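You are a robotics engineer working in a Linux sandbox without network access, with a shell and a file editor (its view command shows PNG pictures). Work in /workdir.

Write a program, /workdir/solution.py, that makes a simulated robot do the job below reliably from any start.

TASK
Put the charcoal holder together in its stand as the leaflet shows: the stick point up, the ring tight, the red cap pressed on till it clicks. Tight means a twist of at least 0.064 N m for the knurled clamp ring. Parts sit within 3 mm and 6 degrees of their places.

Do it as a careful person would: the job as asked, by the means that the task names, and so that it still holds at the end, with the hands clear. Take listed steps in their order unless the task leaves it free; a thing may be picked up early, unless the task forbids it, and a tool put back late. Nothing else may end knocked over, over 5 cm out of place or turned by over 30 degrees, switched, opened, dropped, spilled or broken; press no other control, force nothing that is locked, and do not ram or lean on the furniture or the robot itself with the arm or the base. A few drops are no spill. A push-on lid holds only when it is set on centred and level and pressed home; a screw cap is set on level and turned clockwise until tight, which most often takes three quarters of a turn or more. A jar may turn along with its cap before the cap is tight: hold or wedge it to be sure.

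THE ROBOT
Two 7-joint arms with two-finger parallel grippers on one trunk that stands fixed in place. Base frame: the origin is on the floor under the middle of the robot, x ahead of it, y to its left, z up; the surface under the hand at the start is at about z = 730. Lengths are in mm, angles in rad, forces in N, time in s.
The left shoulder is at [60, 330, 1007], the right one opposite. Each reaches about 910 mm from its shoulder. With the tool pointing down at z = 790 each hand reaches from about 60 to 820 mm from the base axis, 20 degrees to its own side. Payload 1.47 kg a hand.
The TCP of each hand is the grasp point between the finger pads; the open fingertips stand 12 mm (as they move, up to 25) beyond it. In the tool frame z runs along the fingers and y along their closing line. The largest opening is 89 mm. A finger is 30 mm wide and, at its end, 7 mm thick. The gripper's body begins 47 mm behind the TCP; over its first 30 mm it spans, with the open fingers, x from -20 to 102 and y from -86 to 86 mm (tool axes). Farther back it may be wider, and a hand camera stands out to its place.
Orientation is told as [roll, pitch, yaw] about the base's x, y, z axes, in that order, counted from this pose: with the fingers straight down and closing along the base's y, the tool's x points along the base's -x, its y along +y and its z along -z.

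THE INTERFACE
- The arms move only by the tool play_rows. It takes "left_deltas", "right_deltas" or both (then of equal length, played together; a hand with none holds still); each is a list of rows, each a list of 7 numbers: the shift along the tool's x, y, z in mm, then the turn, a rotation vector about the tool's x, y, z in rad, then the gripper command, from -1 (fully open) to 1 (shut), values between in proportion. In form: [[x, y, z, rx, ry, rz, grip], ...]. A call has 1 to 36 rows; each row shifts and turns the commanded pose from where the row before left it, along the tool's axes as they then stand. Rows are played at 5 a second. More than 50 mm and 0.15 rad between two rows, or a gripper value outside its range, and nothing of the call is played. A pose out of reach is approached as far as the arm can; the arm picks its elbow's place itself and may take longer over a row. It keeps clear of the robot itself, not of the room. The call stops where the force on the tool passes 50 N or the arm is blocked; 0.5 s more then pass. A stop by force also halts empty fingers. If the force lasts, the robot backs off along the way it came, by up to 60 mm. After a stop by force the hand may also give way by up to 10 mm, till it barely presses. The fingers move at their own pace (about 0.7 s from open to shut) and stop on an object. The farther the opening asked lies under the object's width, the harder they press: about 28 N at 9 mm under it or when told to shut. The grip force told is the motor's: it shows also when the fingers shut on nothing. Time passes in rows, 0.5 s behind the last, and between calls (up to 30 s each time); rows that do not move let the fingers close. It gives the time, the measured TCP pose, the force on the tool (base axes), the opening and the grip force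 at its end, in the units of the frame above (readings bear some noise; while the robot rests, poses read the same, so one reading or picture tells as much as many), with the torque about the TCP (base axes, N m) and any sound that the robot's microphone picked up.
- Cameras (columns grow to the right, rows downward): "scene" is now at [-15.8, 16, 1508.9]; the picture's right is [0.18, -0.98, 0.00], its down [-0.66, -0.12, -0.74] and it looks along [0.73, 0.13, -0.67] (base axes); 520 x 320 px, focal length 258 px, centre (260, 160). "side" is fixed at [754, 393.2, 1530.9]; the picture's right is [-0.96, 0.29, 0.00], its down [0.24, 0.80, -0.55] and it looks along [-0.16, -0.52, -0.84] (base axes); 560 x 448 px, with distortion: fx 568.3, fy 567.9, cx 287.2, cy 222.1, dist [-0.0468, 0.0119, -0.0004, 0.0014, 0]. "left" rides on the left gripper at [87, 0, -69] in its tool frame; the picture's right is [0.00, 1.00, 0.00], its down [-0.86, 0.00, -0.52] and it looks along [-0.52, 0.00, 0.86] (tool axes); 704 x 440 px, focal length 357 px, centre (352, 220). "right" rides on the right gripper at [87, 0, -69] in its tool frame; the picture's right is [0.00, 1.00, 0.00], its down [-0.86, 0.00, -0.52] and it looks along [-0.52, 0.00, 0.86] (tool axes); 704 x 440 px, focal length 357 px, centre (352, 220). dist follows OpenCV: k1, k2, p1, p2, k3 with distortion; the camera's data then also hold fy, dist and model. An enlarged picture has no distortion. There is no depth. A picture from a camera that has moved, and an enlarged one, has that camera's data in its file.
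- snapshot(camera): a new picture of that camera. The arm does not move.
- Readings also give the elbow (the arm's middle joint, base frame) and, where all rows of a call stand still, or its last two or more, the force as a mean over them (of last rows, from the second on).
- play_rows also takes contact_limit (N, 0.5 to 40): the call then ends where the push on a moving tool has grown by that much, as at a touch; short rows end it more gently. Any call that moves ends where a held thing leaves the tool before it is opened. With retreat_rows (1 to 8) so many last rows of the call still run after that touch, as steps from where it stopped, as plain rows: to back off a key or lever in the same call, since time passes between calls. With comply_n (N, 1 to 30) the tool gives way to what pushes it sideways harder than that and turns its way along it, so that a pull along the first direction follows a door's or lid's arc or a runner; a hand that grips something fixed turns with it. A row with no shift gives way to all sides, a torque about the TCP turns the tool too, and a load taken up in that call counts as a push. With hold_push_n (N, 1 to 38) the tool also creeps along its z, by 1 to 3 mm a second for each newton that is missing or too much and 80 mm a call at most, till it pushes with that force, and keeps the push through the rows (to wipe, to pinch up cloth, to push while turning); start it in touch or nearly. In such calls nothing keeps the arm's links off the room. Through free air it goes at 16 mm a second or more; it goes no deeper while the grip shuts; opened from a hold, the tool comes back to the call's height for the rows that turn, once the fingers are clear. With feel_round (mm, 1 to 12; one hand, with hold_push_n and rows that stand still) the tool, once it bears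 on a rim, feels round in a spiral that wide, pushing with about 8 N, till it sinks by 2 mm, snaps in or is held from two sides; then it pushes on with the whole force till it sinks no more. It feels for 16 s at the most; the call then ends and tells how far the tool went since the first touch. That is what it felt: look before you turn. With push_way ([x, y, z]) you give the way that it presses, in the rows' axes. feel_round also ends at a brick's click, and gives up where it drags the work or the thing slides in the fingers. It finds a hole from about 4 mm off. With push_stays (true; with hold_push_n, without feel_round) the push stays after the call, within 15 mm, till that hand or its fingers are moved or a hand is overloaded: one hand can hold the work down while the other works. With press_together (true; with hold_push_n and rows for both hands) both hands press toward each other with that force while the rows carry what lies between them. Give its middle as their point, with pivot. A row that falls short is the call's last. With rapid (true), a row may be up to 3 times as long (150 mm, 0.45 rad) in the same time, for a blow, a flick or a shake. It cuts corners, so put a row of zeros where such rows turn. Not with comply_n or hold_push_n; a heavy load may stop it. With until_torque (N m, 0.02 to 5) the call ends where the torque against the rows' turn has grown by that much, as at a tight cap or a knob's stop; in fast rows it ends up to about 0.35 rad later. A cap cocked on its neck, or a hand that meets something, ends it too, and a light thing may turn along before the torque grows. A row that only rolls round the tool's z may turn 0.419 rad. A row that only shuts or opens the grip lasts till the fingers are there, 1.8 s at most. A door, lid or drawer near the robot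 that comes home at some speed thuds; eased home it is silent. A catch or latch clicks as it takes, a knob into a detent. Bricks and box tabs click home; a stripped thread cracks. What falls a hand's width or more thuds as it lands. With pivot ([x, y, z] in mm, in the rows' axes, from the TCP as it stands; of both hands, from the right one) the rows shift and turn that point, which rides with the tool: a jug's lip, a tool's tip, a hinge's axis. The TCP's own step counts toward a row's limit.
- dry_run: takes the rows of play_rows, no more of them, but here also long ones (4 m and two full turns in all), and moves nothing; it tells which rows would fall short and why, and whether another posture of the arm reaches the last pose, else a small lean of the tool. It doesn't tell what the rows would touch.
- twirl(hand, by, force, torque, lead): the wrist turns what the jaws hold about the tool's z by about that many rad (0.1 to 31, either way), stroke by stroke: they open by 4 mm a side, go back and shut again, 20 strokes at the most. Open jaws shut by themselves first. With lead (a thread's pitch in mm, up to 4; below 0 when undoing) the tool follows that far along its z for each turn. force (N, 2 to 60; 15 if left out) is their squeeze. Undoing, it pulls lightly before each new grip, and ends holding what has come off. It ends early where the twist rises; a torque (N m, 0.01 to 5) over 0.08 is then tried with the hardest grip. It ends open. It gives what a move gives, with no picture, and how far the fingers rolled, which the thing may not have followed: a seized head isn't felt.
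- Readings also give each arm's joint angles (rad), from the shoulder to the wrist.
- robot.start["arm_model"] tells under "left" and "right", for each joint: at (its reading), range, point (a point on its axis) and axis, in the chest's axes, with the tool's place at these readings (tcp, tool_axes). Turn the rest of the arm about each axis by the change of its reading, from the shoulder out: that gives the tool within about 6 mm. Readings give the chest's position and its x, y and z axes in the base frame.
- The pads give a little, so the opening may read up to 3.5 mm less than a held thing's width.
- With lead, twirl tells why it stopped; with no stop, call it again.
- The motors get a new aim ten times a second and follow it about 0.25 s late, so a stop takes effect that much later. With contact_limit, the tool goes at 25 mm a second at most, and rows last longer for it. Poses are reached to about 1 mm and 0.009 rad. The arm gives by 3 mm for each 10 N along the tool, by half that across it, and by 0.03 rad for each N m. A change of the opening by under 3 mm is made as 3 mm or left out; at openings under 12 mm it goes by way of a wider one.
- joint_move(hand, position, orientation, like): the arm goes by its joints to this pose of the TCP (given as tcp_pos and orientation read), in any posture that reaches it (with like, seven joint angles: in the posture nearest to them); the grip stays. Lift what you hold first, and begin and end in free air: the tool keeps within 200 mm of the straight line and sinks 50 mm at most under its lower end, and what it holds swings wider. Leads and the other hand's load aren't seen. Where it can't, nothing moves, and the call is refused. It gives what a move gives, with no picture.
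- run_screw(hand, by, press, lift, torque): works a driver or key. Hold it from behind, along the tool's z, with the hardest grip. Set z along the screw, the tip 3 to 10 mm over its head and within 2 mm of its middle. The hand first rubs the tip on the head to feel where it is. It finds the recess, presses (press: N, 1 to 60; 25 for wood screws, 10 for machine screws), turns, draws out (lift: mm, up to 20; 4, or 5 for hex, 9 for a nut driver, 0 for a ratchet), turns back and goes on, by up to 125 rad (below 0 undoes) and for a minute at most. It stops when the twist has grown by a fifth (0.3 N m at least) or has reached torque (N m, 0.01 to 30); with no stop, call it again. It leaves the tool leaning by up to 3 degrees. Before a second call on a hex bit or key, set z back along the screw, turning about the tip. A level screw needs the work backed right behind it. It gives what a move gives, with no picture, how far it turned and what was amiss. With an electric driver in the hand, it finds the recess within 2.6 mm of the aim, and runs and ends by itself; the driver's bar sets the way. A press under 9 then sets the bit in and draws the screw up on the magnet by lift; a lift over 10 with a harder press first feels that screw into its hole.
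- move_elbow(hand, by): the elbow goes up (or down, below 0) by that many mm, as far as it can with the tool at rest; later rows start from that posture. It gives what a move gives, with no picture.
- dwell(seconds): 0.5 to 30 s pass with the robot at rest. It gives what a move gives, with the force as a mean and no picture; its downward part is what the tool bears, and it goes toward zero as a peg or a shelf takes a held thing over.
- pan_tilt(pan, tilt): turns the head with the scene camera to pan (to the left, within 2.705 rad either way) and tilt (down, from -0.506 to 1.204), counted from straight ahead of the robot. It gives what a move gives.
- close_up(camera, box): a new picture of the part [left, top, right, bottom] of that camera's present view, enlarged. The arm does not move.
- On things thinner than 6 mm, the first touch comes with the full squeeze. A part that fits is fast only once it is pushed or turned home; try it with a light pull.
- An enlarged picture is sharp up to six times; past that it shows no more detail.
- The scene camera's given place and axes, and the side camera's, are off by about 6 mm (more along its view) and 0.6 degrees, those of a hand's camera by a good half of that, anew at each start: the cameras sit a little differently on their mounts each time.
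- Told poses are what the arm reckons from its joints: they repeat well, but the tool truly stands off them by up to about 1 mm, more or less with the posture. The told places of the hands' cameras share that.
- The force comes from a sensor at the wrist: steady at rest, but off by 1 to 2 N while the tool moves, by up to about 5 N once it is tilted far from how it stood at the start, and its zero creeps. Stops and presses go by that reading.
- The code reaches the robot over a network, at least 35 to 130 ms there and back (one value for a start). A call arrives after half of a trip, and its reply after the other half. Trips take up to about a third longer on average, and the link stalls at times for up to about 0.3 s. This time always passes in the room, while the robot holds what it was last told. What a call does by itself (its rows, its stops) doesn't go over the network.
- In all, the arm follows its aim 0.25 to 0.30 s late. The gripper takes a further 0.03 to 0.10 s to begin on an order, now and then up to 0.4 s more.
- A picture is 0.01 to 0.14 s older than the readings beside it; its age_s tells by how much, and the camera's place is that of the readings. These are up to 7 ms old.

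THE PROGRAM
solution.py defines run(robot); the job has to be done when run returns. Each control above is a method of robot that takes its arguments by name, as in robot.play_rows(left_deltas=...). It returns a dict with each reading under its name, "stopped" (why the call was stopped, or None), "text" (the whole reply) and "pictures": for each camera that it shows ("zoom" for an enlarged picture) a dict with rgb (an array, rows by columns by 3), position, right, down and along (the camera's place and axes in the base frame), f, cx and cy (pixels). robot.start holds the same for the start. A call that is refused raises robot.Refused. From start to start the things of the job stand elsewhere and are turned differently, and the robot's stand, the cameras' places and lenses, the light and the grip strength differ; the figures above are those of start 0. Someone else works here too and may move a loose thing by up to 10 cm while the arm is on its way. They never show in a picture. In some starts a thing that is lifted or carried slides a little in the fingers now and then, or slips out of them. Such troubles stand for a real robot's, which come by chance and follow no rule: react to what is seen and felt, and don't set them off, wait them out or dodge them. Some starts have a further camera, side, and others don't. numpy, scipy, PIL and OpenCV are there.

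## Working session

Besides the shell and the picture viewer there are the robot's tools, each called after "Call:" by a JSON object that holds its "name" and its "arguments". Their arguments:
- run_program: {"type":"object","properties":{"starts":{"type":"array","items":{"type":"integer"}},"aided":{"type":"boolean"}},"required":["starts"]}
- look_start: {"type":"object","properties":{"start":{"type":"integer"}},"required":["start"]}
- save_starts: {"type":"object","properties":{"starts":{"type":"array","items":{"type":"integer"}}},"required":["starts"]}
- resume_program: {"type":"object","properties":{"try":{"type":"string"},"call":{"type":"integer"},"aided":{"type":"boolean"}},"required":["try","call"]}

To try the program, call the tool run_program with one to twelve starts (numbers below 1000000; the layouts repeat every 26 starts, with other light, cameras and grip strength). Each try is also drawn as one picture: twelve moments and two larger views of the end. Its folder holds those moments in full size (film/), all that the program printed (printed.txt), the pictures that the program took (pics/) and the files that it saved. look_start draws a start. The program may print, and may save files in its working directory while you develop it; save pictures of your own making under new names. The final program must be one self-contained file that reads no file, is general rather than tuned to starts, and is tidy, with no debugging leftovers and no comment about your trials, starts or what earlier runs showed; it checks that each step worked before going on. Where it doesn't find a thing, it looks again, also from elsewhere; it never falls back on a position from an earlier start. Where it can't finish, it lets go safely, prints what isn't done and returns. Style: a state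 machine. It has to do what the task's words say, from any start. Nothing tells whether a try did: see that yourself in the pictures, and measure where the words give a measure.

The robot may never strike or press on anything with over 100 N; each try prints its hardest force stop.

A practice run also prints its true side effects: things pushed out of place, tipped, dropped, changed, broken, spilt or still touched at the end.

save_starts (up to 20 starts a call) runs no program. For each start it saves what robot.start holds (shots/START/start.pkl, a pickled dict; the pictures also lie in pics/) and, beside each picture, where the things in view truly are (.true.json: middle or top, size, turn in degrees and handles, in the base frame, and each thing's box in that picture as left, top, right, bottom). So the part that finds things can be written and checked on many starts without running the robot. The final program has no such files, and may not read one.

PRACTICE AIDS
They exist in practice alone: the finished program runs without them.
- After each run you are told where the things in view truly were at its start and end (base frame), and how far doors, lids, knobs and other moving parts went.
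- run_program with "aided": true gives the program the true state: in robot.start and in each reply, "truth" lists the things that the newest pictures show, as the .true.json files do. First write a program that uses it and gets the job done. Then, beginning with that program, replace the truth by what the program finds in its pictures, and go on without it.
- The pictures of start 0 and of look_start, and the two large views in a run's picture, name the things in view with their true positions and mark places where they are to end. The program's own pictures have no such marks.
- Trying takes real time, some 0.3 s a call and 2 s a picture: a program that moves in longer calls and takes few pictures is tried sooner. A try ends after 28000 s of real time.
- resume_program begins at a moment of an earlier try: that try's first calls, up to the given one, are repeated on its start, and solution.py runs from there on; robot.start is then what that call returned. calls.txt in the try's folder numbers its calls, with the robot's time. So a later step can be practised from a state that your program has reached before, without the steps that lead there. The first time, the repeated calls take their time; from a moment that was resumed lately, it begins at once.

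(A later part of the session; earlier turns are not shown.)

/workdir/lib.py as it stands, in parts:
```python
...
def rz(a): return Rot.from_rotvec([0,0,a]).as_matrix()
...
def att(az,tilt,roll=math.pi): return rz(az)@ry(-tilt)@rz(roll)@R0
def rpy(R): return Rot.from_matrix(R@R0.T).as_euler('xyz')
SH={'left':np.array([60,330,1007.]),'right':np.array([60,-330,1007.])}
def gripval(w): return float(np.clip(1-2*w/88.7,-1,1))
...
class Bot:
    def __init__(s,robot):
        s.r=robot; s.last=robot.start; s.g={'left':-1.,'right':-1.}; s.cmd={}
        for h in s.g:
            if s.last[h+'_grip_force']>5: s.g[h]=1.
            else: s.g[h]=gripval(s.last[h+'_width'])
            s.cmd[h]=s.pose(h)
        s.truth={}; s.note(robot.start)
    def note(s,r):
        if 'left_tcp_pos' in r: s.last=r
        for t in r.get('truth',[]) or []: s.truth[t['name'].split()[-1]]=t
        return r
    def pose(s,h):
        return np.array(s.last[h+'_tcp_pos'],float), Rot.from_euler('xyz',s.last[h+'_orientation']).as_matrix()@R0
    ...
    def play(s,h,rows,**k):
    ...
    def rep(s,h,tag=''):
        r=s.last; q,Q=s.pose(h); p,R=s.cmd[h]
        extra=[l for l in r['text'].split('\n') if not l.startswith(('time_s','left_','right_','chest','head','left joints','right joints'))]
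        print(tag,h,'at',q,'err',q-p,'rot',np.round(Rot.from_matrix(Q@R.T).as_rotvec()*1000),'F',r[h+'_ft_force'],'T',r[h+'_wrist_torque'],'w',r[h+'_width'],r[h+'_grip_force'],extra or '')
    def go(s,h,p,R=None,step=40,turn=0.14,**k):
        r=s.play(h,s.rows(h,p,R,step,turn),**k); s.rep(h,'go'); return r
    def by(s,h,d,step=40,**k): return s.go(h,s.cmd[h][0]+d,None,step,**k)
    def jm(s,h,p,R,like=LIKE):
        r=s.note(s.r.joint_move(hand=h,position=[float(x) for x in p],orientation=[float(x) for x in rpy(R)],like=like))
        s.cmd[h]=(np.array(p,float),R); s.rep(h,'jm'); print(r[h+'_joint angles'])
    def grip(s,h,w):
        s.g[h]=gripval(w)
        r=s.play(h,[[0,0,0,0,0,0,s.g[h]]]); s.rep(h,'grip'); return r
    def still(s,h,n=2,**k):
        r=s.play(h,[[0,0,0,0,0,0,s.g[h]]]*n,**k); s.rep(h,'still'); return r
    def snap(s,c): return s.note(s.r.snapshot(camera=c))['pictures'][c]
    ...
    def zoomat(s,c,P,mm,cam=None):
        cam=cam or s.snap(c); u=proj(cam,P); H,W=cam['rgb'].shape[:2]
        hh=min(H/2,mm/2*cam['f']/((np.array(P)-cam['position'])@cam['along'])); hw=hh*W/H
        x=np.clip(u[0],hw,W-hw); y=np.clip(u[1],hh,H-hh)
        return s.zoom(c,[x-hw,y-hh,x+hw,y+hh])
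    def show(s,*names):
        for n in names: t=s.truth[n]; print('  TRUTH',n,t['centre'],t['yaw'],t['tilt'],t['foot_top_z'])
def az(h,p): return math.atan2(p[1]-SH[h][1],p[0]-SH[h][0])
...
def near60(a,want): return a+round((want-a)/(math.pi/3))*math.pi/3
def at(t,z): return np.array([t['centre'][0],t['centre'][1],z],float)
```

View /workdir/tmp/a.png

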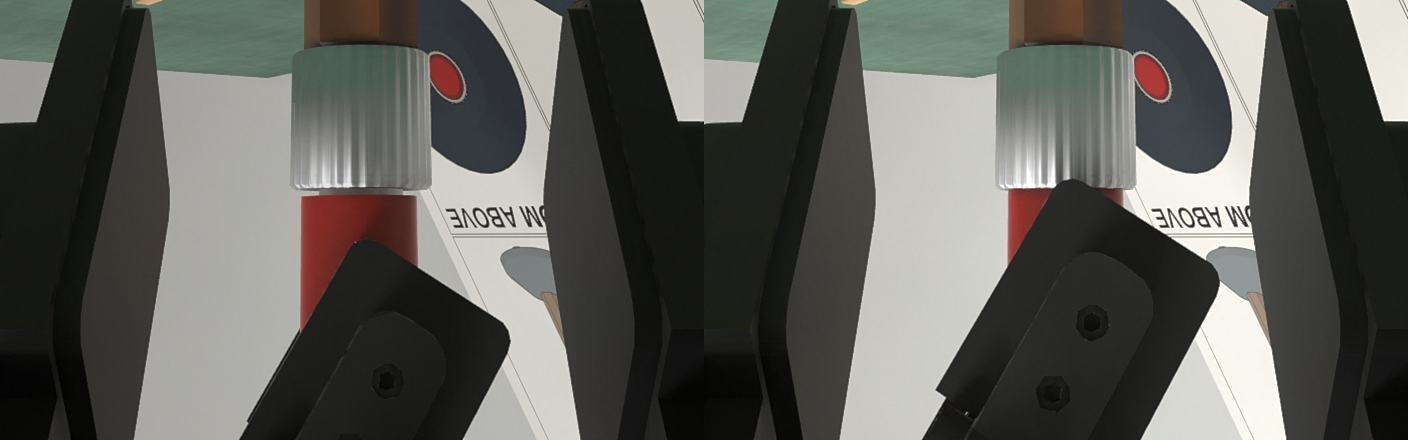

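```bash
cd /workdir; cat > exp.py <<'E'
import io, contextlib
PARTS={ # foot z at board, height, grip height of finger corner over foot, dia, mouth z, seat z
 'barrel':(735,94,52,20,766,738),'collet':(748,31,21,16,832,812),'stick':(734,86,58,8,843,788),'ring':(748,33,6,26,874,824),'cap':(748,38,8,22,874,848)}
def slack(h,p,R):
    w=np.array(p)-247*R[:,2]-SH[h]; a=w@R[:,2]; r=np.linalg.norm(w-a*R[:,2])
    return 648.8-math.hypot(a,r-76)
def tcp(P,z,a,t):
    R=att(a,t); return np.array([P[0],P[1],z])-R@np.array([-15,0,25.]),R
def run(robot):
    b=Bot(robot); T=b.truth
    b.rep=lambda *a:None
    HOME={'left':([430,300,1000],att(-0.1,0.55)),'right':([430,-300,1000],att(0.1,0.55))}
    with contextlib.redirect_stdout(io.StringIO()):
        for h in HOME: b.jm(h,*HOME[h])
    seen={}
    def look(c,tag,held=None):
        b.snap(c)
        for n,t in T.items():
            if n!=held and n in seen and np.linalg.norm(np.subtract(t['centre'],seen[n]))>3: print('!! MOVED',tag,b.last['time_s'],n,seen[n],t['centre'],t['yaw'],t['tilt'])
            seen[n]=t['centre']
    for n,t in T.items(): seen[n]=t['centre']
    look('scene','start')
    cur=None
    def use(h):
        nonlocal cur
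        if cur and cur!=h:
            p,R=b.cmd[cur]; b.go(cur,*HOME[cur])
        cur=h
    for name,(foot,H,gh,dia,mouth,seat) in PARTS.items():
        if name=='cap':
            use('left'); h='left'; S=T['stand']; R=att(az(h,S['centre']),0); b.g[h]=gripval(44)
            print('topdown slack',slack(h,at(S,910),R))
            b.go(h,at(S,910)-[30,0,0],R); b.go(h,at(S,910),R); look(h,'twirl'); b.go(h,at(T['ring'],854),R,step=10)
            r=b.note(robot.twirl(hand=h,by=25.0,force=15,lead=1.0,torque=0.1)); b.cmd[h]=b.pose(h); b.g[h]=gripval(44)
            print('twirl',r['fingers rolled'],r['strokes'],r['stopped'],r['time_s'])
            b.by(h,[0,0,60]); look(h,'twirled'); b.show('ring','stand','barrel')
            q=b.last['left_joint angles'][6]; n=math.ceil(abs(q)/0.4); b.play(h,[[0,0,0,0,0,q/n,b.g[h]]]*n)
            b.go(h,at(S,950)-[30,0,0],att(az(h,S['centre']),0.55))
        P=T[name]; S=T['stand']; opts=[]
        for t in (0.55,0.7,0.85):
            for h in SH:
                a1=az(h,P['centre']); a2=az(h,S['centre'])
                if name=='barrel': a1=near60(math.radians(P['yaw']+90),a1); a2=near60(math.radians(S['yaw']+90),a2)
                s=min(slack(h,*tcp(P['centre'],920,a1,t)),slack(h,*tcp(S['centre'],920,a2,t)))
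                opts.append((min(s,20)-t,s,h,t,a1,a2))
        _,s,h,t,a1,a2=max(opts); use(h)
        b.g[h]=gripval(dia+20)
        zc=max(mouth,840)+gh+12
        b.go(h,*tcp(P['centre'],zc,a1,t)); look(h,'over '+name); P=T[name]; foot=P['foot_top_z'][0]
        b.go(h,*tcp(P['centre'],foot+H+15,a1,t)); look(h,'near '+name); P=T[name]
        b.go(h,*tcp(P['centre'],foot+gh,a1,t),step=10); r=b.grip(h,0); gf=r[h+'_grip_force']
        def inhand(tag):
            look(h,tag,name); p,R=b.pose(h); c=p+R@np.array([-15,0,25.]); a=rpy(R)[2]+math.pi
            d=rz(-a)@(np.array(T[name]['centre'])-c)-[0,0,H/2-gh]
            bad=np.abs(d).max()>1.6 or T[name]['tilt']>1 or b.last[h+'_grip_force']<5
            if bad: print('!! INHAND',tag,name,b.last['time_s'],d,T[name]['tilt'],T[name]['centre'],b.last[h+'_width'],b.last['stopped'])
            return bad
        inhand('gripped')
        r=b.by(h,[0,0,20],step=5)
        if r['stopped']: print(r['stopped'])
        r=b.go(h,*tcp(P['centre'],zc,a1,t)); 
        if r['stopped']: print(r['stopped'])
        inhand('lifted')
        r=b.go(h,*tcp(S['centre'],zc,a2,t)); 
        if r['stopped']: print(r['stopped'])
        inhand('carried')
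        if b.last[h+'_width']<dia-4: print('LOST',name); b.snap('scene'); b.show(name); return
        S=T['stand']
        G={'collet':T['barrel'],'stick':T['collet'],'ring':T['stick'],'cap':T['ring']}.get(name,S)
        if name=='barrel': a2=near60(math.radians(S['yaw']+90),a2)
        b.go(h,*tcp(G['centre'],mouth+gh+8,a2,t)); inhand('above')
        r=b.go(h,*tcp(G['centre'],seat+gh-4,a2,t),step=3,contact_limit=4)
        inhand('placed'); print(name,h,t,round(s),'grip',gf,'foot',T[name]['foot_top_z'][0]-seat,r[h+'_ft_force'])
        if T[name]['foot_top_z'][0]-seat>3: print('STUCK'); return
        if name=='cap':
            for i in range(16):
                r=b.by(h,[0,0,-2])
                if 'heard' in r: print('heard',r['heard'],r[h+'_ft_force']); break
            b.by(h,[0,0,r[h+'_ft_force'][2]-2])
        b.grip(h,dia+20); b.go(h,*tcp(S['centre'],zc,a2,t)); look(h,'released',name)
E
cat lib.py exp.py > solution.py; cat > all.sh <<'E'
for d in $(ls -d runs/* | tail -$1); do echo "== $d"; cut -c1-${2:-200} $d/printed.txt; done
E
```

```text
(no output)
```

Call:
{"name": "run_program", "arguments": {"starts": [1,2,3,4,5,6], "aided": true}}

```text
start 1: the program ran to its end; ended at 196 s after 115 calls; force stops 0; side effects: none; picture: runs/014_start1/film.png
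truly, at the start (base frame, mm): iron holder stand middle [657.0, 104.0, 748.0], turned -88.0 degrees; walnut holder barrel middle [683.0, -132.0, 782.0], turned -88.0 degrees; brass collet middle [614.0, -40.0, 763.0], turned -88.0 degrees; thick charcoal stick middle [680.0, -67.0, 777.0], turned -88.0 degrees; knurled clamp ring middle [617.0, -110.0, 764.0], turned -88.0 degrees; red point cap middle [678.0, -7.0, 767.0], turned -88.0 degrees; holder parts board middle [655.0, -73.0, 746.0], turned -88.0 degrees
truly, at the end (base frame, mm): iron holder stand middle [657.0, 104.0, 748.0], turned -88.0 degrees; walnut holder barrel middle [657.0, 104.0, 785.0], turned -28.0 degrees; brass collet middle [657.0, 104.0, 827.0], turned -73.0 degrees; thick charcoal stick middle [657.0, 104.0, 831.0], turned -77.0 degrees; knurled clamp ring middle [657.0, 104.0, 838.0], turned -67.0 degrees; red point cap middle [657.0, 104.0, 866.0], turned -80.0 degrees; holder parts board middle [656.0, -73.0, 746.0], turned -88.0 degrees; leaflet middle [914.0, 34.0, 863.0], turned -91.0 degrees
barrel right 0.55 80 grip 21.7 foot 0.0 [0.6, 0.2, 0.8]
!! INHAND gripped collet 41.2 [ 0.73 -0.34  2.55] 0 [614.0, -40.0, 764.0] 15.9 None
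!! INHAND lifted collet 43.9 [ 1.28 -0.15  2.75] 0 [614.0, -40.0, 868.0] 15.9 None
!! INHAND carried collet 45.6 [1.29 0.38 2.25] 0 [658.0, 105.0, 868.0] 15.9 None
!! INHAND placed collet 49.8 [1.04 0.56 2.25] 0 [658.0, 104.0, 828.0] 15.9 stopped in row 11 (left hand): the force on the tool changed by as much as was asked; the commanded pose now lies on the row's line, as far along as the tool got
collet left 0.55 163 grip 21.8 foot 0.0 [-0.7, -0.7, 1.0]
stick left 0.55 95 grip 22.3 foot 0.0 [-1.1, -0.7, 1.1]
!! INHAND lifted ring 83.8 [-0.87  0.35  1.95] 1 [616.0, -109.0, 903.0] 26.5 None
!! INHAND carried ring 85.7 [-0.9   2.32  1.05] 0 [656.0, 105.0, 904.0] 26.5 None
ring left 0.55 121 grip 22.4 foot 0.0 [-1.3, -0.3, 3.7]
topdown slack 66.79271370046217
twirl 17.994 8 the twist at the wrist rose to the torque asked for 168.4
  TRUTH ring [657.0, 104.0, 838.0] -68.0 0 [821.0, 854.0]
  TRUTH stand [657.0, 104.0, 748.0] -88.0 0 [730.0, 766.0]
  TRUTH barrel [657.0, 104.0, 785.0] -28.0 0 [738.0, 832.0]
cap left 0.55 127 grip 21.8 foot 0.0 [-0.6, -0.6, 1.3]
heard snap [-2.6, 0.3, 12.4]

start 2: the program ran to its end; ended at 194 s after 116 calls; force stops 0; side effects: none; picture: runs/014_start2/film.png
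truly, at the start (base frame, mm): iron holder stand middle [651.0, 110.0, 748.0], turned -88.0 degrees; walnut holder barrel middle [680.0, -140.0, 782.0], turned -90.0 degrees; brass collet middle [615.0, -45.0, 763.0], turned -90.0 degrees; thick charcoal stick middle [680.0, -75.0, 777.0], turned -90.0 degrees; knurled clamp ring middle [615.0, -115.0, 764.0], turned -90.0 degrees; red point cap middle [680.0, -15.0, 767.0], turned -90.0 degrees; holder parts board middle [655.0, -80.0, 746.0], turned -90.0 degrees
truly, at the end (base frame, mm): iron holder stand middle [651.0, 110.0, 748.0], turned -88.0 degrees; walnut holder barrel middle [651.0, 110.0, 785.0], turned -29.0 degrees; brass collet middle [651.0, 110.0, 827.0], turned -77.0 degrees; thick charcoal stick middle [651.0, 110.0, 831.0], turned -76.0 degrees; knurled clamp ring middle [651.0, 110.0, 838.0], turned -72.0 degrees; red point cap middle [651.0, 110.0, 866.0], turned -82.0 degrees; holder parts board middle [655.0, -80.0, 746.0], turned -90.0 degrees; leaflet middle [896.0, 76.0, 863.0], turned -92.0 degrees
!! INHAND lifted barrel 17.7 [  2.18  -0.06 -11.65] 1 [681.0, -140.0, 887.0] 20.0 None
!! INHAND carried barrel 20.1 [  1.05  -0.7  -14.15] 1 [652.0, 110.0, 885.0] 20.0 None
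!! INHAND above barrel 21.1 [  1.43  -0.41 -13.15] 1 [651.0, 111.0, 808.0] 20.0 None
!! INHAND placed barrel 23.9 [  1.3   -0.05 -13.45] 1 [651.0, 111.0, 785.0] 20.0 stopped in row 11 (right hand): the force on the tool changed by as much as was asked; the commanded pose now lies on the row's line, as far along as the tool got
barrel right 0.55 82 grip 27.7 foot 0.0 [-0.3, 0.5, 2.3]
!! INHAND gripped collet 37.3 [ 1.11 -0.26  0.35] 6 [614.0, -46.0, 764.0] 16.5 None
!! INHAND lifted collet 39.9 [ 2.   -0.42  0.65] 5 [615.0, -46.0, 868.0] 16.5 None
!! INHAND carried collet 41.4 [ 1.23  0.15 -0.15] 5 [651.0, 109.0, 867.0] 16.5 None
!! INHAND above collet 42.2 [ 1.48 -0.51 -0.55] 5 [651.0, 109.0, 855.0] 16.5 None
!! INHAND placed collet 45.3 [ 1.11 -0.78  0.85] 2 [651.0, 109.0, 828.0] 16.1 stopped in row 11 (left hand): the force on the tool changed by as much as was asked; the commanded pose now lies on the row's line, as far along as the tool got
collet left 0.55 160 grip 28.1 foot 0.0 [-0.1, 0.1, 0.3]
stick right 0.55 95 grip 27.5 foot 0.0 [-1.2, -0.7, 4.5]
!! INHAND gripped ring 80.5 [-1.7  -1.69 -0.45] 1 [614.0, -116.0, 765.0] 26.8 None
!! INHAND lifted ring 83.1 [-1.35 -1.94 -0.35] 1 [614.0, -115.0, 902.0] 26.8 None
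!! INHAND placed ring 90.8 [-1.73 -1.46 -0.15] 1 [650.0, 109.0, 841.0] 26.8 stopped in row 21 (left hand): the force on the tool changed by as much as was asked; the commanded pose now lies on the row's line, as far along as the tool got
ring left 0.55 119 grip 27.7 foot 0.0 [0.7, 0.5, 0.1]
topdown slack 74.25423991664354
twirl 17.977 8 the twist at the wrist rose to the torque asked for 167.4
  TRUTH ring [651.0, 110.0, 838.0] -71.0 0 [821.0, 854.0]
  TRUTH stand [651.0, 110.0, 748.0] -88.0 0 [730.0, 766.0]
  TRUTH barrel [651.0, 110.0, 785.0] -28.0 0 [738.0, 832.0]
cap left 0.55 121 grip 27.7 foot 0.0 [0.3, 0.3, 0.3]
heard snap [-0.4, 1.4, 10.5]

start 3: the program ran to its end; ended at 66 s after 59 calls; force stops 0; side effects: holder stick is still touched; picture: runs/014_start3/film.png
truly, at the start (base frame, mm): iron holder stand middle [695.0, 114.0, 748.0], turned -62.0 degrees; walnut holder barrel middle [735.0, -141.0, 782.0], turned -88.0 degrees; brass collet middle [667.0, -48.0, 763.0], turned -88.0 degrees; thick charcoal stick middle [733.0, -76.0, 777.0], turned -88.0 degrees; knurled clamp ring middle [670.0, -118.0, 764.0], turned -88.0 degrees; red point cap middle [732.0, -16.0, 767.0], turned -88.0 degrees
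truly, at the end (base frame, mm): iron holder stand middle [695.0, 114.0, 748.0], turned -62.0 degrees; walnut holder barrel middle [696.0, 115.0, 785.0], turned -62.0 degrees; brass collet middle [696.0, 114.0, 828.0], turned -75.0 degrees; thick charcoal stick middle [697.0, 115.0, 886.0], turned -74.0 degrees; knurled clamp ring middle [670.0, -118.0, 764.0], turned -88.0 degrees; red point cap middle [732.0, -16.0, 767.0], turned -88.0 degrees; holder parts board middle [709.0, -82.0, 746.0], turned -88.0 degrees; leaflet middle [951.0, 51.0, 863.0], turned -86.0 degrees
barrel right 0.55 56 grip 23.7 foot 0.0 [0.6, 0.3, -0.1]
!! INHAND gripped collet 35.5 [0.65 0.67 0.25] 3 [667.0, -49.0, 764.0] 16.3 None
!! INHAND lifted collet 38.1 [ 0.82  0.81 -0.05] 3 [667.0, -48.0, 868.0] 16.1 None
!! INHAND carried collet 39.9 [0.1  0.77 0.35] 4 [695.0, 115.0, 868.0] 16.1 None
!! INHAND above collet 40.8 [ 0.68  0.45 -0.05] 4 [695.0, 114.0, 856.0] 16.1 None
!! INHAND placed collet 43.9 [0.32 0.74 0.55] 2 [696.0, 113.0, 828.0] 16.1 stopped in row 11 (left hand): the force on the tool changed by as much as was asked; the commanded pose now lies on the row's line, as far along as the tool got
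collet left 0.55 116 grip 24.4 foot 0.0 [-0.6, 0.5, 0.1]
!! INHAND carried stick 62.3 [ 1.98  0.54 -0.55] 1 [698.0, 114.0, 897.0] 7.9 None
!! INHAND above stick 64.0 [ 1.66 -0.46 -0.15] 0 [697.0, 114.0, 893.0] 7.9 None
stick right 0.55 57 grip 23.7 foot 55.0 [-0.4, 0.0, 0.8]
STUCK

start 4: the program ran to its end; ended at 192 s after 120 calls; force stops 0; side effects: none; picture: runs/014_start4/film.png
truly, at the start (base frame, mm): iron holder stand middle [649.0, 202.0, 748.0], turned -72.0 degrees; walnut holder barrel middle [680.0, -40.0, 782.0], turned -90.0 degrees; brass collet middle [615.0, 55.0, 763.0], turned -90.0 degrees; thick charcoal stick middle [680.0, 25.0, 777.0], turned -90.0 degrees; knurled clamp ring middle [615.0, -15.0, 764.0], turned -90.0 degrees; red point cap middle [680.0, 85.0, 767.0], turned -90.0 degrees; holder parts board middle [655.0, 20.0, 746.0], turned -90.0 degrees
truly, at the end (base frame, mm): iron holder stand middle [649.0, 202.0, 748.0], turned -72.0 degrees; walnut holder barrel middle [649.0, 202.0, 785.0], turned -71.0 degrees; brass collet middle [649.0, 202.0, 827.0], turned -75.0 degrees; thick charcoal stick middle [649.0, 202.0, 831.0], turned -72.0 degrees; knurled clamp ring middle [649.0, 202.0, 838.0], turned -70.0 degrees; red point cap middle [649.0, 202.0, 866.0], turned -80.0 degrees; holder parts board middle [655.0, 20.0, 746.0], turned -90.0 degrees; leaflet middle [890.0, 139.0, 863.0], turned -82.0 degrees
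!! INHAND lifted barrel 16.8 [1.02 0.29 2.15] 0 [680.0, -40.0, 900.0] 19.9 None
barrel left 0.55 92 grip 24.7 foot 0.0 [0.6, 0.4, 1.3]
collet left 0.55 209 grip 24.8 foot 0.0 [1.0, 0.6, 1.0]
stick left 0.55 139 grip 24.8 foot 0.0 [0.7, 0.1, 0.5]
ring left 0.55 176 grip 25.3 foot 0.0 [0.8, 0.4, 1.0]
topdown slack 101.11092479124909
twirl 17.994 8 the twist at the wrist rose to the torque asked for 157.8
  TRUTH ring [650.0, 202.0, 838.0] -71.0 0 [821.0, 854.0]
  TRUTH stand [649.0, 202.0, 748.0] -72.0 0 [730.0, 766.0]
  TRUTH barrel [650.0, 202.0, 785.0] -72.0 0 [738.0, 832.0]
!! INHAND carried cap 173.8 [0.24 2.24 0.85] 0 [649.0, 203.0, 905.0] 21.6 None
cap left 0.55 163 grip 25.1 foot 0.0 [0.3, 0.0, 1.1]
heard snap [-1.2, 0.4, 18.9]

start 5: the program ran to its end; ended at 41 s after 35 calls; force stops 0; side effects: none; picture: runs/014_start5/film.png
truly, at the start (base frame, mm): iron holder stand middle [633.0, 162.0, 748.0], turned -81.0 degrees; walnut holder barrel middle [680.0, -90.0, 782.0], turned -90.0 degrees; brass collet middle [615.0, 5.0, 763.0], turned -90.0 degrees; thick charcoal stick middle [680.0, -25.0, 777.0], turned -90.0 degrees; knurled clamp ring middle [615.0, -65.0, 764.0], turned -90.0 degrees; red point cap middle [680.0, 35.0, 767.0], turned -90.0 degrees; holder parts board middle [655.0, -30.0, 746.0], turned -90.0 degrees
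truly, at the end (base frame, mm): iron holder stand middle [633.0, 162.0, 748.0], turned -81.0 degrees; walnut holder barrel middle [633.0, 162.0, 785.0], turned -21.0 degrees; brass collet middle [624.0, 22.0, 756.0], turned -32.0 degrees; thick charcoal stick middle [680.0, -25.0, 777.0], turned -90.0 degrees; knurled clamp ring middle [615.0, -65.0, 764.0], turned -90.0 degrees; red point cap middle [680.0, 35.0, 767.0], turned -90.0 degrees; holder parts board middle [655.0, -30.0, 746.0], turned -90.0 degrees; leaflet middle [889.0, 195.0, 863.0], turned -91.0 degrees
!! INHAND gripped barrel 15.1 [-0.19  2.01  0.25] 0 [681.0, -89.0, 782.0] 20.0 None
barrel left 0.55 69 grip 28.2 foot 2.0 [0.8, -1.7, -1.3]
!! INHAND gripped collet 35.0 [-0.    0.65 -0.15] 5 [616.0, 7.0, 764.0] 16.5 None
stopped in row 3 (left hand): the held thing left the tool; the commanded pose is now the measured one
!! INHAND lifted collet 37.9 [  -0.19   18.11 -111.65] 85 [624.0, 22.0, 756.0] 0.0 stopped in row 3 (left hand): the held thing left the tool; the commanded pose is now the measured one
!! INHAND carried collet 40.3 [  30.68 -135.99 -111.45] 85 [624.0, 22.0, 756.0] 0.0 None
LOST collet
  TRUTH collet [624.0, 22.0, 756.0] -32.0 85 [744.0, 768.0]

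start 6: the program ran to its end; ended at 21 s after 19 calls; force stops 0; side effects: holder barrel is still touched; picture: runs/014_start6/film.png
truly, at the start (base frame, mm): iron holder stand middle [585.0, 58.0, 748.0], turned -81.0 degrees; walnut holder barrel middle [630.0, -190.0, 782.0], turned -90.0 degrees; brass collet middle [565.0, -95.0, 763.0], turned -90.0 degrees; thick charcoal stick middle [630.0, -125.0, 777.0], turned -90.0 degrees; knurled clamp ring middle [565.0, -165.0, 764.0], turned -90.0 degrees; red point cap middle [630.0, -65.0, 767.0], turned -90.0 degrees; holder parts board middle [605.0, -130.0, 746.0], turned -90.0 degrees
truly, at the end (base frame, mm): iron holder stand middle [585.0, 58.0, 748.0], turned -81.0 degrees; walnut holder barrel middle [586.0, 58.0, 811.0], turned -81.0 degrees; brass collet middle [565.0, -95.0, 763.0], turned -90.0 degrees; thick charcoal stick middle [630.0, -125.0, 777.0], turned -90.0 degrees; knurled clamp ring middle [565.0, -165.0, 764.0], turned -90.0 degrees; red point cap middle [630.0, -65.0, 767.0], turned -90.0 degrees; holder parts board middle [605.0, -130.0, 746.0], turned -90.0 degrees; leaflet middle [835.0, -42.0, 863.0], turned -84.0 degrees
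barrel right 0.55 161 grip 28.4 foot 26.0 [-0.1, -0.1, -0.4]
STUCK
```

```bash
cd /workdir; cp exp.py aided1.py; cat > exp.py <<'E'
import io, contextlib
PARTS={ # foot z at board, height, grip height of finger corner over foot, dia, mouth z, seat z
 'barrel':(735,94,52,20,766,738),'collet':(748,31,13,16,832,812),'stick':(734,86,58,8,843,788),'ring':(748,33,4,26,874,824),'cap':(748,38,6,22,874,848)}
def tcp(P,z,a,t):
    R=att(a,t); return np.array([P[0],P[1],z])-R@np.array([-15,0,25.]),R
def run(robot):
    b=Bot(robot); T=b.truth
    b.rep=lambda *a:None
    HOME={'left':([430,300,1000],att(-0.1,0.55)),'right':([430,-300,1000],att(0.1,0.55))}
    with contextlib.redirect_stdout(io.StringIO()):
        for h in HOME: b.jm(h,*HOME[h])
    h='right';t=0.55
    def fine(p,R):
        b.go(h,p,R)
        for i in range(4):
            e=b.pose(h)[0]-p
            if np.linalg.norm(e[:2])<0.3: break
            b.go(h,b.cmd[h][0]-0.7*e*[1,1,0],R)
    for name,(foot,H,gh,dia,mouth,seat) in PARTS.items():
        if name=='cap': break
        P=T[name]; S=T['stand']
        a1=az(h,P['centre']); a2=az(h,S['centre'])
        if name=='barrel': a1=near60(math.radians(P['yaw']+90),a1); a2=near60(math.radians(S['yaw']+90),a2)
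        b.g[h]=gripval(dia+20)
        zc=max(mouth,840)+gh+12
        b.go(h,*tcp(P['centre'],zc,a1,t)); b.go(h,*tcp(P['centre'],foot+H+15,a1,t))
        fine(*tcp(P['centre'],foot+gh,a1,t)); r=b.grip(h,0)
        b.by(h,[0,0,20],step=5); b.go(h,*tcp(P['centre'],zc,a1,t)); b.go(h,*tcp(S['centre'],zc,a2,t))
        b.snap(h); b.show(name); print(b.last[h+'_width'])
        deep={'barrel':10,'collet':9,'stick':10,'ring':52}[name]
        for dx,dy in [(0,0),(1,0),(-1,0),(0,1),(0,-1),(2,0),(-2,0),(0,2),(0,-2),(3,0),(-3,0),(0,3),(0,-3)]:
            G=np.array(S['centre'])+rz(a2)@[dx,dy,0]
            fine(*tcp(G,mouth+gh+4,a2,t)); p,_=tcp(G,mouth+gh,a2,t); e=rz(-a2)@(b.pose(h)[0]-p)
            r=b.by(h,[0,0,-4-deep],step=2.5,contact_limit=8)
            q=rz(-a2)@(b.pose(h)[0]-p)
            print(name,(dx,dy),'e',e[:2],'end',q,'F',rz(-a2)@r[h+'_ft_force'],'stop' if r['stopped'] else '')
            b.go(h,b.cmd[h][0]*[1,1,0]+[0,0,p[2]+4],step=5)
        b.snap(h); b.show(name,'stand')
        fine(*tcp(S['centre'],mouth+gh+4,a2,t))
        r=b.go(h,*tcp(S['centre'],max(seat+gh,834 if name=='collet' else 0),a2,t),step=3,contact_limit=8)
        b.grip(h,dia+20); b.go(h,*tcp(S['centre'],zc,a2,t)); b.snap(h); b.show(name)
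E
cat lib.py exp.py > solution.py
```

```text
(no output)
```

Call:
{"name": "run_program", "arguments": {"starts": [0], "aided": true}}

```text
start 0: the program ran to its end; ended at 499 s after 416 calls; force stops 0; side effects: none; picture: runs/015_start0/film.png
truly, at the start (base frame, mm): iron holder stand middle [701.0, 61.0, 748.0], turned -104.0 degrees; walnut holder barrel middle [730.0, -190.0, 782.0], turned -90.0 degrees; brass collet middle [665.0, -95.0, 763.0], turned -90.0 degrees; thick charcoal stick middle [730.0, -125.0, 777.0], turned -90.0 degrees; knurled clamp ring middle [665.0, -165.0, 764.0], turned -90.0 degrees; red point cap middle [730.0, -65.0, 767.0], turned -90.0 degrees; holder parts board middle [705.0, -130.0, 746.0], turned -90.0 degrees
truly, at the end (base frame, mm): iron holder stand middle [701.0, 61.0, 748.0], turned -104.0 degrees; walnut holder barrel middle [751.0, 86.0, 764.0], turned -70.0 degrees; brass collet middle [787.0, 108.0, 748.0], turned -62.0 degrees; thick charcoal stick middle [479.0, 96.0, 734.0], turned -14.0 degrees; knurled clamp ring middle [796.0, 113.0, 745.0], turned -59.0 degrees; red point cap middle [730.0, -65.0, 767.0], turned -90.0 degrees; holder parts board middle [705.0, -130.0, 746.0], turned -90.0 degrees; leaflet middle [955.0, -17.0, 863.0], turned -89.0 degrees
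RUTH stick [703.0, 62.0, 898.0] -76.0 0 [855.0, 941.0]
8.0
stick (0, 0) e [-0.32 -0.22] end [-0.08 -0.01 -4.65] F [-0.32  0.43  0.3 ] 
stick (1, 0) e [ 0.11 -0.74] end [-0.09 -0.5  -4.45] F [-0.17  0.1   0.6 ] 
stick (-1, 0) e [-0.09  0.25] end [ 0.1   0.37 -5.15] F [0.02 0.81 0.3 ] 
stick (0, 1) e [-0.21  0.7 ] end [0.48 0.87 5.05] F [-0.19  0.46  1.1 ] stop
stick (0, -1) e [0.07 0.08] end [0.31 0.28 5.15] F [0.11 0.75 2.  ] stop
stick (2, 0) e [-0.06  0.04] end [1.08 0.17 4.95] F [-0.03  0.72  1.8 ] stop
stick (-2, 0) e [ 0.18 -0.36] end [-0.07  0.38  4.75] F [-0.01  0.94  2.  ] stop
stick (0, 2) e [-0.24 -0.16] end [ 0.76 -0.07  4.55] F [0.1  0.17 2.5 ] stop
stick (0, -2) e [ 0.11 -0.01] end [ 0.54 -0.27  4.25] F [0.11 1.34 1.5 ] stop
stick (3, 0) e [0.68 0.39] end [1.76 1.01 3.45] F [0.43 0.32 1.4 ] stop
stick (-3, 0) e [0.19 0.13] end [ -0.2   -0.33 -10.25] F [-0.19  0.46  0.5 ] 
stick (0, 3) e [ 0.62 -0.52] end [  0.63   0.07 -10.15] F [-0.17  0.69  0.7 ] 
stick (0, -3) e [ 0.21 -0.  ] end [ -0.29   0.53 -10.45] F [-0.46  0.4   0.2 ] 
  TRUTH stick [699.0, 56.0, 886.0] -85.0 11 [843.0, 929.0]
  TRUTH stand [701.0, 61.0, 748.0] -104.0 0 [730.0, 766.0]
  TRUTH stick [482.0, 96.0, 734.0] 166.0 90 [729.0, 740.0]
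  TRUTH ring [700.0, 60.0, 904.0] -74.0 0 [887.0, 920.0]
26.9
ring (0, 0) e [-0.53 -0.56] end [ -0.14  -0.68 -50.45] F [-0.42  0.84  3.2 ] 
ring (1, 0) e [0.91 0.18] end [ -0.19  -0.09 -50.55] F [-2.11 -0.    3.9 ] 
ring (-1, 0) e [-0.25 -0.01] end [  0.23  -0.18 -50.55] F [0.55 0.13 5.5 ] 
ring (0, 1) e [-0.16  0.2 ] end [  0.01   0.1  -22.75] F [0.31 0.51 1.3 ] stop
ring (0, -1) e [-0.67 -0.18] end [ -0.5    0.3  -50.35] F [-1.41  1.33  3.1 ] 
ring (2, 0) e [0.03 0.57] end [  0.77   0.24 -22.55] F [-0.41  0.48  1.4 ] stop
ring (-2, 0) e [-0.47 -0.08] end [  0.55   0.24 -22.75] F [0.69 0.75 0.7 ] stop
ring (0, 2) e [0.75 0.88] end [  0.92   0.77 -22.75] F [-0.56  0.81  1.5 ] stop
ring (0, -2) e [-0.03 -0.04] end [ -0.18   0.29 -22.85] F [-0.32  1.01  1.1 ] stop
ring (3, 0) e [0.08 0.17] end [  0.18   0.34 -23.25] F [0.19 0.7  1.4 ] stop
ring (-3, 0) e [-0.05 -0.08] end [  0.48  -0.17 -22.85] F [0.07 0.31 1.6 ] stop
ring (0, 3) e [0.15 0.24] end [  0.39   0.45 -22.65] F [0.4  0.46 1.5 ] stop
ring (0, -3) e [-0.51 -0.03] end [  0.14   0.86 -22.75] F [-0.34  0.79  1.4 ] stop
  TRUTH ring [702.0, 58.0, 895.0] -78.0 5 [877.0, 913.0]
  TRUTH stand [701.0, 61.0, 748.0] -104.0 0 [730.0, 766.0]
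  TRUTH ring [796.0, 113.0, 745.0] -59.0 109 [727.0, 763.0]
```

```bash
cd /workdir; sh all.sh 1 | head -36
```

```text
== runs/015_start0
  TRUTH barrel [701.0, 62.0, 899.0] -44.0 0 [852.0, 946.0]
20.1
barrel (0, 0) e [-0.28  0.58] end [ -0.07   0.08 -10.45] F [-0.29 -0.14  0.4 ] 
barrel (1, 0) e [0.06 0.2 ] end [-0.16 -0.15 -2.05] F [-0.85  0.16  0.3 ] stop
barrel (-1, 0) e [ 0.22 -0.05] end [  0.78  -0.2  -10.05] F [ 0.84 -0.44  0.2 ] 
barrel (0, 1) e [ 0.93 -0.37] end [ 1.28 -0.59 -1.75] F [-0.64 -0.06  0.7 ] stop
barrel (0, -1) e [0.62 0.36] end [  0.34   0.5  -10.65] F [0.29 0.56 0.3 ] 
barrel (2, 0) e [0.27 0.53] end [ 0.83  0.52 -0.05] F [0.22 0.21 1.8 ] stop
barrel (-2, 0) e [0.87 0.31] end [ 2.    0.29 -9.15] F [ 2.61 -0.26  1.4 ] 
barrel (0, 2) e [ 0.44 -0.73] end [ -0.28  -1.57 -10.45] F [-0.02 -1.13  0.4 ] 
barrel (0, -2) e [-0.04 -0.26] end [ 0.88 -0.2  -0.15] F [-0.07 -0.07  0.8 ] stop
barrel (3, 0) e [ 0.46 -0.13] end [ 0.25  0.23 -0.25] F [0.  0.  0.9] stop
barrel (-3, 0) e [-0.32  0.28] end [ 0.17  0.05 -0.55] F [0.22 0.35 0.6 ] stop
barrel (0, 3) e [ 0.17 -0.88] end [ 0.6  -0.74 -0.45] F [-0.14  0.14  0.8 ] stop
barrel (0, -3) e [-0.83  0.26] end [ 0.24  0.6  -0.35] F [-0.07  0.07  0.7 ] stop
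  TRUTH barrel [703.0, 58.0, 817.0] -44.0 2 [769.0, 864.0]
  TRUTH stand [701.0, 61.0, 748.0] -104.0 0 [730.0, 766.0]
  TRUTH barrel [701.0, 61.0, 785.0] -44.0 0 [738.0, 832.0]
  TRUTH collet [701.0, 60.0, 868.0] -80.0 1 [852.0, 883.0]
15.6
collet (0, 0) e [ 0.79 -0.31] end [ 0.08  0.24 -8.55] F [-0.1   0.41  0.4 ] 
collet (1, 0) e [0.14 0.65] end [ 0.26  0.46 -8.35] F [-0.27  0.52  0.6 ] 
collet (-1, 0) e [-0.14  0.16] end [ 1.16  0.19 -0.55] F [-0.89  0.08  7.2 ] 
collet (0, 1) e [0.9  0.02] end [ 1.06  0.86 -0.25] F [-1.57  1.07  7.7 ] 
collet (0, -1) e [-0.19 -0.35] end [ 1.15  0.12 -0.35] F [-0.72 -0.03  6.4 ] 
collet (2, 0) e [0.34 0.5 ] end [ 0.58  0.7  -7.25] F [-0.53  0.67  0.3 ] 
collet (-2, 0) e [0.16 0.94] end [ 0.81  1.25 -0.45] F [-0.23  0.96  6.7 ] 
collet (0, 2) e [-0.22  0.06] end [ 0.73  0.66 -0.25] F [-0.39  0.71  5.4 ] 
collet (0, -2) e [-0.68 -0.34] end [ 0.65  0.49 -0.45] F [-0.67  0.06  5.7 ] 
collet (3, 0) e [-0.63 -0.8 ] end [-0.46 -0.33 -5.75] F [-0.13  0.55  0.6 ] 
collet (-3, 0) e [-0.53  0.1 ] end [ 0.66  0.31 -0.15] F [-1.06  0.76  4.6 ] 
collet (0, 3) e [-0.37 -0.61] end [ 0.46  0.17 -0.25] F [-0.6   0.36  4.8 ] 
collet (0, -3) e [ 0.67 -0.4 ] end [ 1.02  0.56 -0.25] F [-0.26  0.16  3.9 ] 
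  TRUTH collet [702.0, 57.0, 857.0] -80.0 2 [842.0, 873.0]
  TRUTH stand [701.0, 61.0, 748.0] -104.0 0 [730.0, 766.0]
```

```bash
cd /workdir; cat > exp.py <<'E'
import io, contextlib, sys
PARTS={ # foot z at board, height, grip height of finger corner over foot, dia, mouth z, seat z
 'barrel':(735,94,48,20,766,738),'collet':(748,31,12,16,832,812),'stick':(734,86,50,8,843,788),'ring':(748,33,4,26,874,824),'cap':(748,38,5,22,874,848)}
CAM=np.array([87,0,-69.])
def slack(h,p,R):
    w=np.array(p)-247*R[:,2]-SH[h]; a=w@R[:,2]; r=np.linalg.norm(w-a*R[:,2])
    return 648.8-math.hypot(a,r-76)
def tcp(P,z,a,t):
    R=att(a,t); return np.array([P[0],P[1],z])-R@np.array([-15,0,25.]),R
def run(robot):
    log=open('log.txt','w'); out=sys.stdout; data=[]
    def say(*a): print(*a); print(*a,file=out)
    try:
        with contextlib.redirect_stdout(log): work(robot,say,data)
    finally:
        log.close(); pickle.dump(data,open('data.pkl','wb'))
def work(robot,say,data):
    b=Bot(robot); T=b.truth
    HOME={'left':([430,300,1000],att(-0.1,0.55)),'right':([430,-300,1000],att(0.1,0.55))}
    for h in HOME: b.jm(h,*HOME[h])
    seen={n:t['centre'] for n,t in T.items()}
    def keep(tag,h,c):
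        c=dict(c); c['jpg']=cv2.imencode('.png',c.pop('rgb'))[1]
        data.append(dict(tag=tag,hand=h,pic=c,pose=b.pose(h) if h in SH else None,width=b.last.get(h+'_width'),truth={k:dict(v) for k,v in T.items()}))
    def look(c,tag,held=None,zooms=()):
        cam=b.snap(c); keep(tag,c,cam)
        for n,t in T.items():
            if n!=held and n in seen and np.linalg.norm(np.subtract(t['centre'],seen[n]))>3: say('!! MOVED',tag,b.last['time_s'],n,seen[n],t['centre'],t['yaw'],t['tilt'])
            seen[n]=t['centre']
        for zt,P,mm in zooms: keep(tag+':'+zt,c,b.zoomat(c,P() if callable(P) else P,mm,cam))
    top=lambda n: at(T[n],T[n]['foot_top_z'][1])
    def sync(h):
        p,R=b.pose(h); q,Q=b.cmd[h]
        if np.linalg.norm(p-q)>2 or Rot.from_matrix(R@Q.T).magnitude()>0.015: b.cmd[h]=(p,R)
    def fine(h,p,R,step=40):
        sync(h); b.go(h,p,R,step=step)
        for i in range(4):
            e=b.pose(h)[0]-p
            if np.linalg.norm(e*[1,1,0.4])<0.35: break
            b.go(h,b.cmd[h][0]-0.7*e,R)
    def view(h,P,a,t,dist):
        R=att(a,t); al=R@np.array([-0.519,0,0.855]); b.go(h,P-al*dist-R@CAM,R)
    look('scene','start')
    for h,n in (('left','stand'),('right','barrel')):
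        P=top(n); a=az(h,P)
        b.go(h,[570,P[1]*0.8,1000],att(0,0.55)); look(h,'overview')
        d0=170 if n=='barrel' else 220
        for da,t,d in ((0,0.55,d0+110),(0.6,0.7,d0),(0,0.95,d0+20),(-0.6,0.7,d0),(0,0.55,d0-10)):
            view(h,P,a+da,t,d); look(h,'cal',None,[(n,P,50)])
        b.go(h,*HOME[h])
    cur=None
    def use(h):
        nonlocal cur
        if cur and cur!=h: sync(cur); b.go(cur,*HOME[cur])
        cur=h
    for name,(foot,H,gh,dia,mouth,seat) in PARTS.items():
        if name=='cap':
            use('left'); h='left'; S=T['stand']; R=att(az(h,S['centre']),0); b.g[h]=gripval(44)
            b.go(h,at(S,910)-[30,0,0],R); b.go(h,at(S,910),R); look(h,'twirl',None,[('ring',top('ring'),50)]); fine(h,at(T['ring'],854),R,10)
            r=b.note(robot.twirl(hand=h,by=25.0,force=15,lead=1.0,torque=0.1)); b.cmd[h]=b.pose(h); b.g[h]=gripval(44)
            say('twirl',r['fingers rolled'],r['strokes'],r['stopped'] is not None)
            b.by(h,[0,0,60]); b.show('ring','stand','barrel')
            q=b.last['left_joint angles'][6]; n=math.ceil(abs(q)/0.4); b.play(h,[[0,0,0,0,0,q/n,b.g[h]]]*n)
            b.go(h,at(S,950)-[30,0,0],att(az(h,S['centre']),0.55))
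        P=T[name]; S=T['stand']; opts=[]
        for t in (0.55,0.7,0.85):
            for h in SH:
                a1=az(h,P['centre']); a2=az(h,S['centre'])
                if name=='barrel': a1=near60(math.radians(P['yaw']+90),a1); a2=near60(math.radians(S['yaw']+90),a2)
                s=min(slack(h,*tcp(P['centre'],920,a1,t)),slack(h,*tcp(S['centre'],920,a2,t)))
                opts.append((min(s,20)-t,s,h,t,a1,a2))
        _,s,h,t,a1,a2=max(opts); use(h)
        b.g[h]=gripval(dia+24)
        zc=max(mouth,840)+gh+22
        back=lambda P,a,d: np.array(P)-d*np.array([math.cos(a),math.sin(a),0])
        b.go(h,*tcp(back(P['centre'],a1,45),zc,a1,t)); look(h,'over '+name); P=T[name]; foot=P['foot_top_z'][0]
        b.go(h,*tcp(P['centre'],max(foot+H+12,0),a1,t)); look(h,'near '+name,None,[(name,lambda:top(name),45)]); P=T[name]
        fine(h,*tcp(P['centre'],foot+H+12,a1,t))
        b.by(h,[0,0,gh-H-12],step=10); r=b.grip(h,0); gf=r[h+'_grip_force']
        def inhand(tag,zooms=()):
            look(h,tag+' '+name,name,zooms); p,R=b.pose(h); c=p+R@np.array([-15,0,25.]); a=rpy(R)[2]+math.pi
            d=rz(-a)@(np.array(T[name]['centre'])-c)-[0,0,H/2-gh]
            if np.abs(d).max()>2.6 or T[name]['tilt']>1 or b.last[h+'_grip_force']<5: say('!! INHAND',tag,name,b.last['time_s'],np.round(d),T[name]['tilt'],b.last[h+'_width'])
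            return d
        inhand('gripped')
        b.by(h,[0,0,20],step=5); r=b.go(h,*tcp(P['centre'],zc,a1,t))
        if not r['stopped']: r=b.go(h,*tcp(back(S['centre'],a2,50),zc,a2,t))
        G={'collet':'barrel','stick':'collet','ring':'collet','cap':'ring'}.get(name,'stand')
        if r['stopped'] or b.last[h+'_width']<dia-4:
            b.still(h,5); look(h,'lost '+name,name); look('scene','lost '+name,name); t_=T[name]; say('LOST',name,r['time_s'],r[h+'_tcp_pos'],t_['centre'],t_['tilt'],r.get('heard')); return
        d=inhand('carried',[('held',lambda:top(name)-[0,0,H*0.3],60),(G,lambda:top(G),50)])
        S=T['stand']
        if name=='barrel': a2=near60(math.radians(S['yaw']+90),a2)
        g=gh-d[2]; z0={'ring':852,'cap':860}.get(name,mouth)
        G0=np.array(T[G]['centre'])-rz(a2)@(d*[0.5,0.5,0])
        b.go(h,*tcp(G0,zc,a2,t))
        for k,(dx,dy) in enumerate([(0,0),(1.5,0),(-1.5,0),(0.7,1.3),(-0.7,-1.3),(-0.7,1.3),(0.7,-1.3),(3,0),(-3,0)]):
            p,R=tcp(G0+rz(a2)@[dx,dy,0],z0+g+4,a2,t)
            fine(h,p,R,10)
            r=b.by(h,[0,0,-11],step=1,contact_limit=3)
            dep=p[2]-4-b.pose(h)[0][2]
            if dep>5: break
            say('  probe',name,k,round(dep,1),rz(-a2)@r[h+'_ft_force'])
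        else: say('STUCK'); return
        end=max(seat+g-3,835 if name=='collet' else 0)
        r=b.by(h,[0,0,tcp(G0,end,a2,t)[0][2]-b.cmd[h][0][2]],step=2,contact_limit=3)
        look(h,'placed',name); say(name,h,t,'grip',gf,'foot',T[name]['foot_top_z'][0]-seat,r[h+'_ft_force'])
        if name=='cap':
            for i in range(16):
                r=b.by(h,[0,0,-2])
                if 'heard' in r: say('heard',r['heard'],r[h+'_ft_force']); break
            b.by(h,[0,0,r[h+'_ft_force'][2]-2])
        b.grip(h,dia+20); sync(h); b.go(h,*tcp(S['centre'],zc,a2,t)); look(h,'released '+name,name,[(name,lambda:top(name),50)])
        if abs(T[name]['foot_top_z'][0]-seat)>2: say('NOT SEATED',T[name]); return
E
cat lib.py exp.py > solution.py
```

```text
(no output)
```

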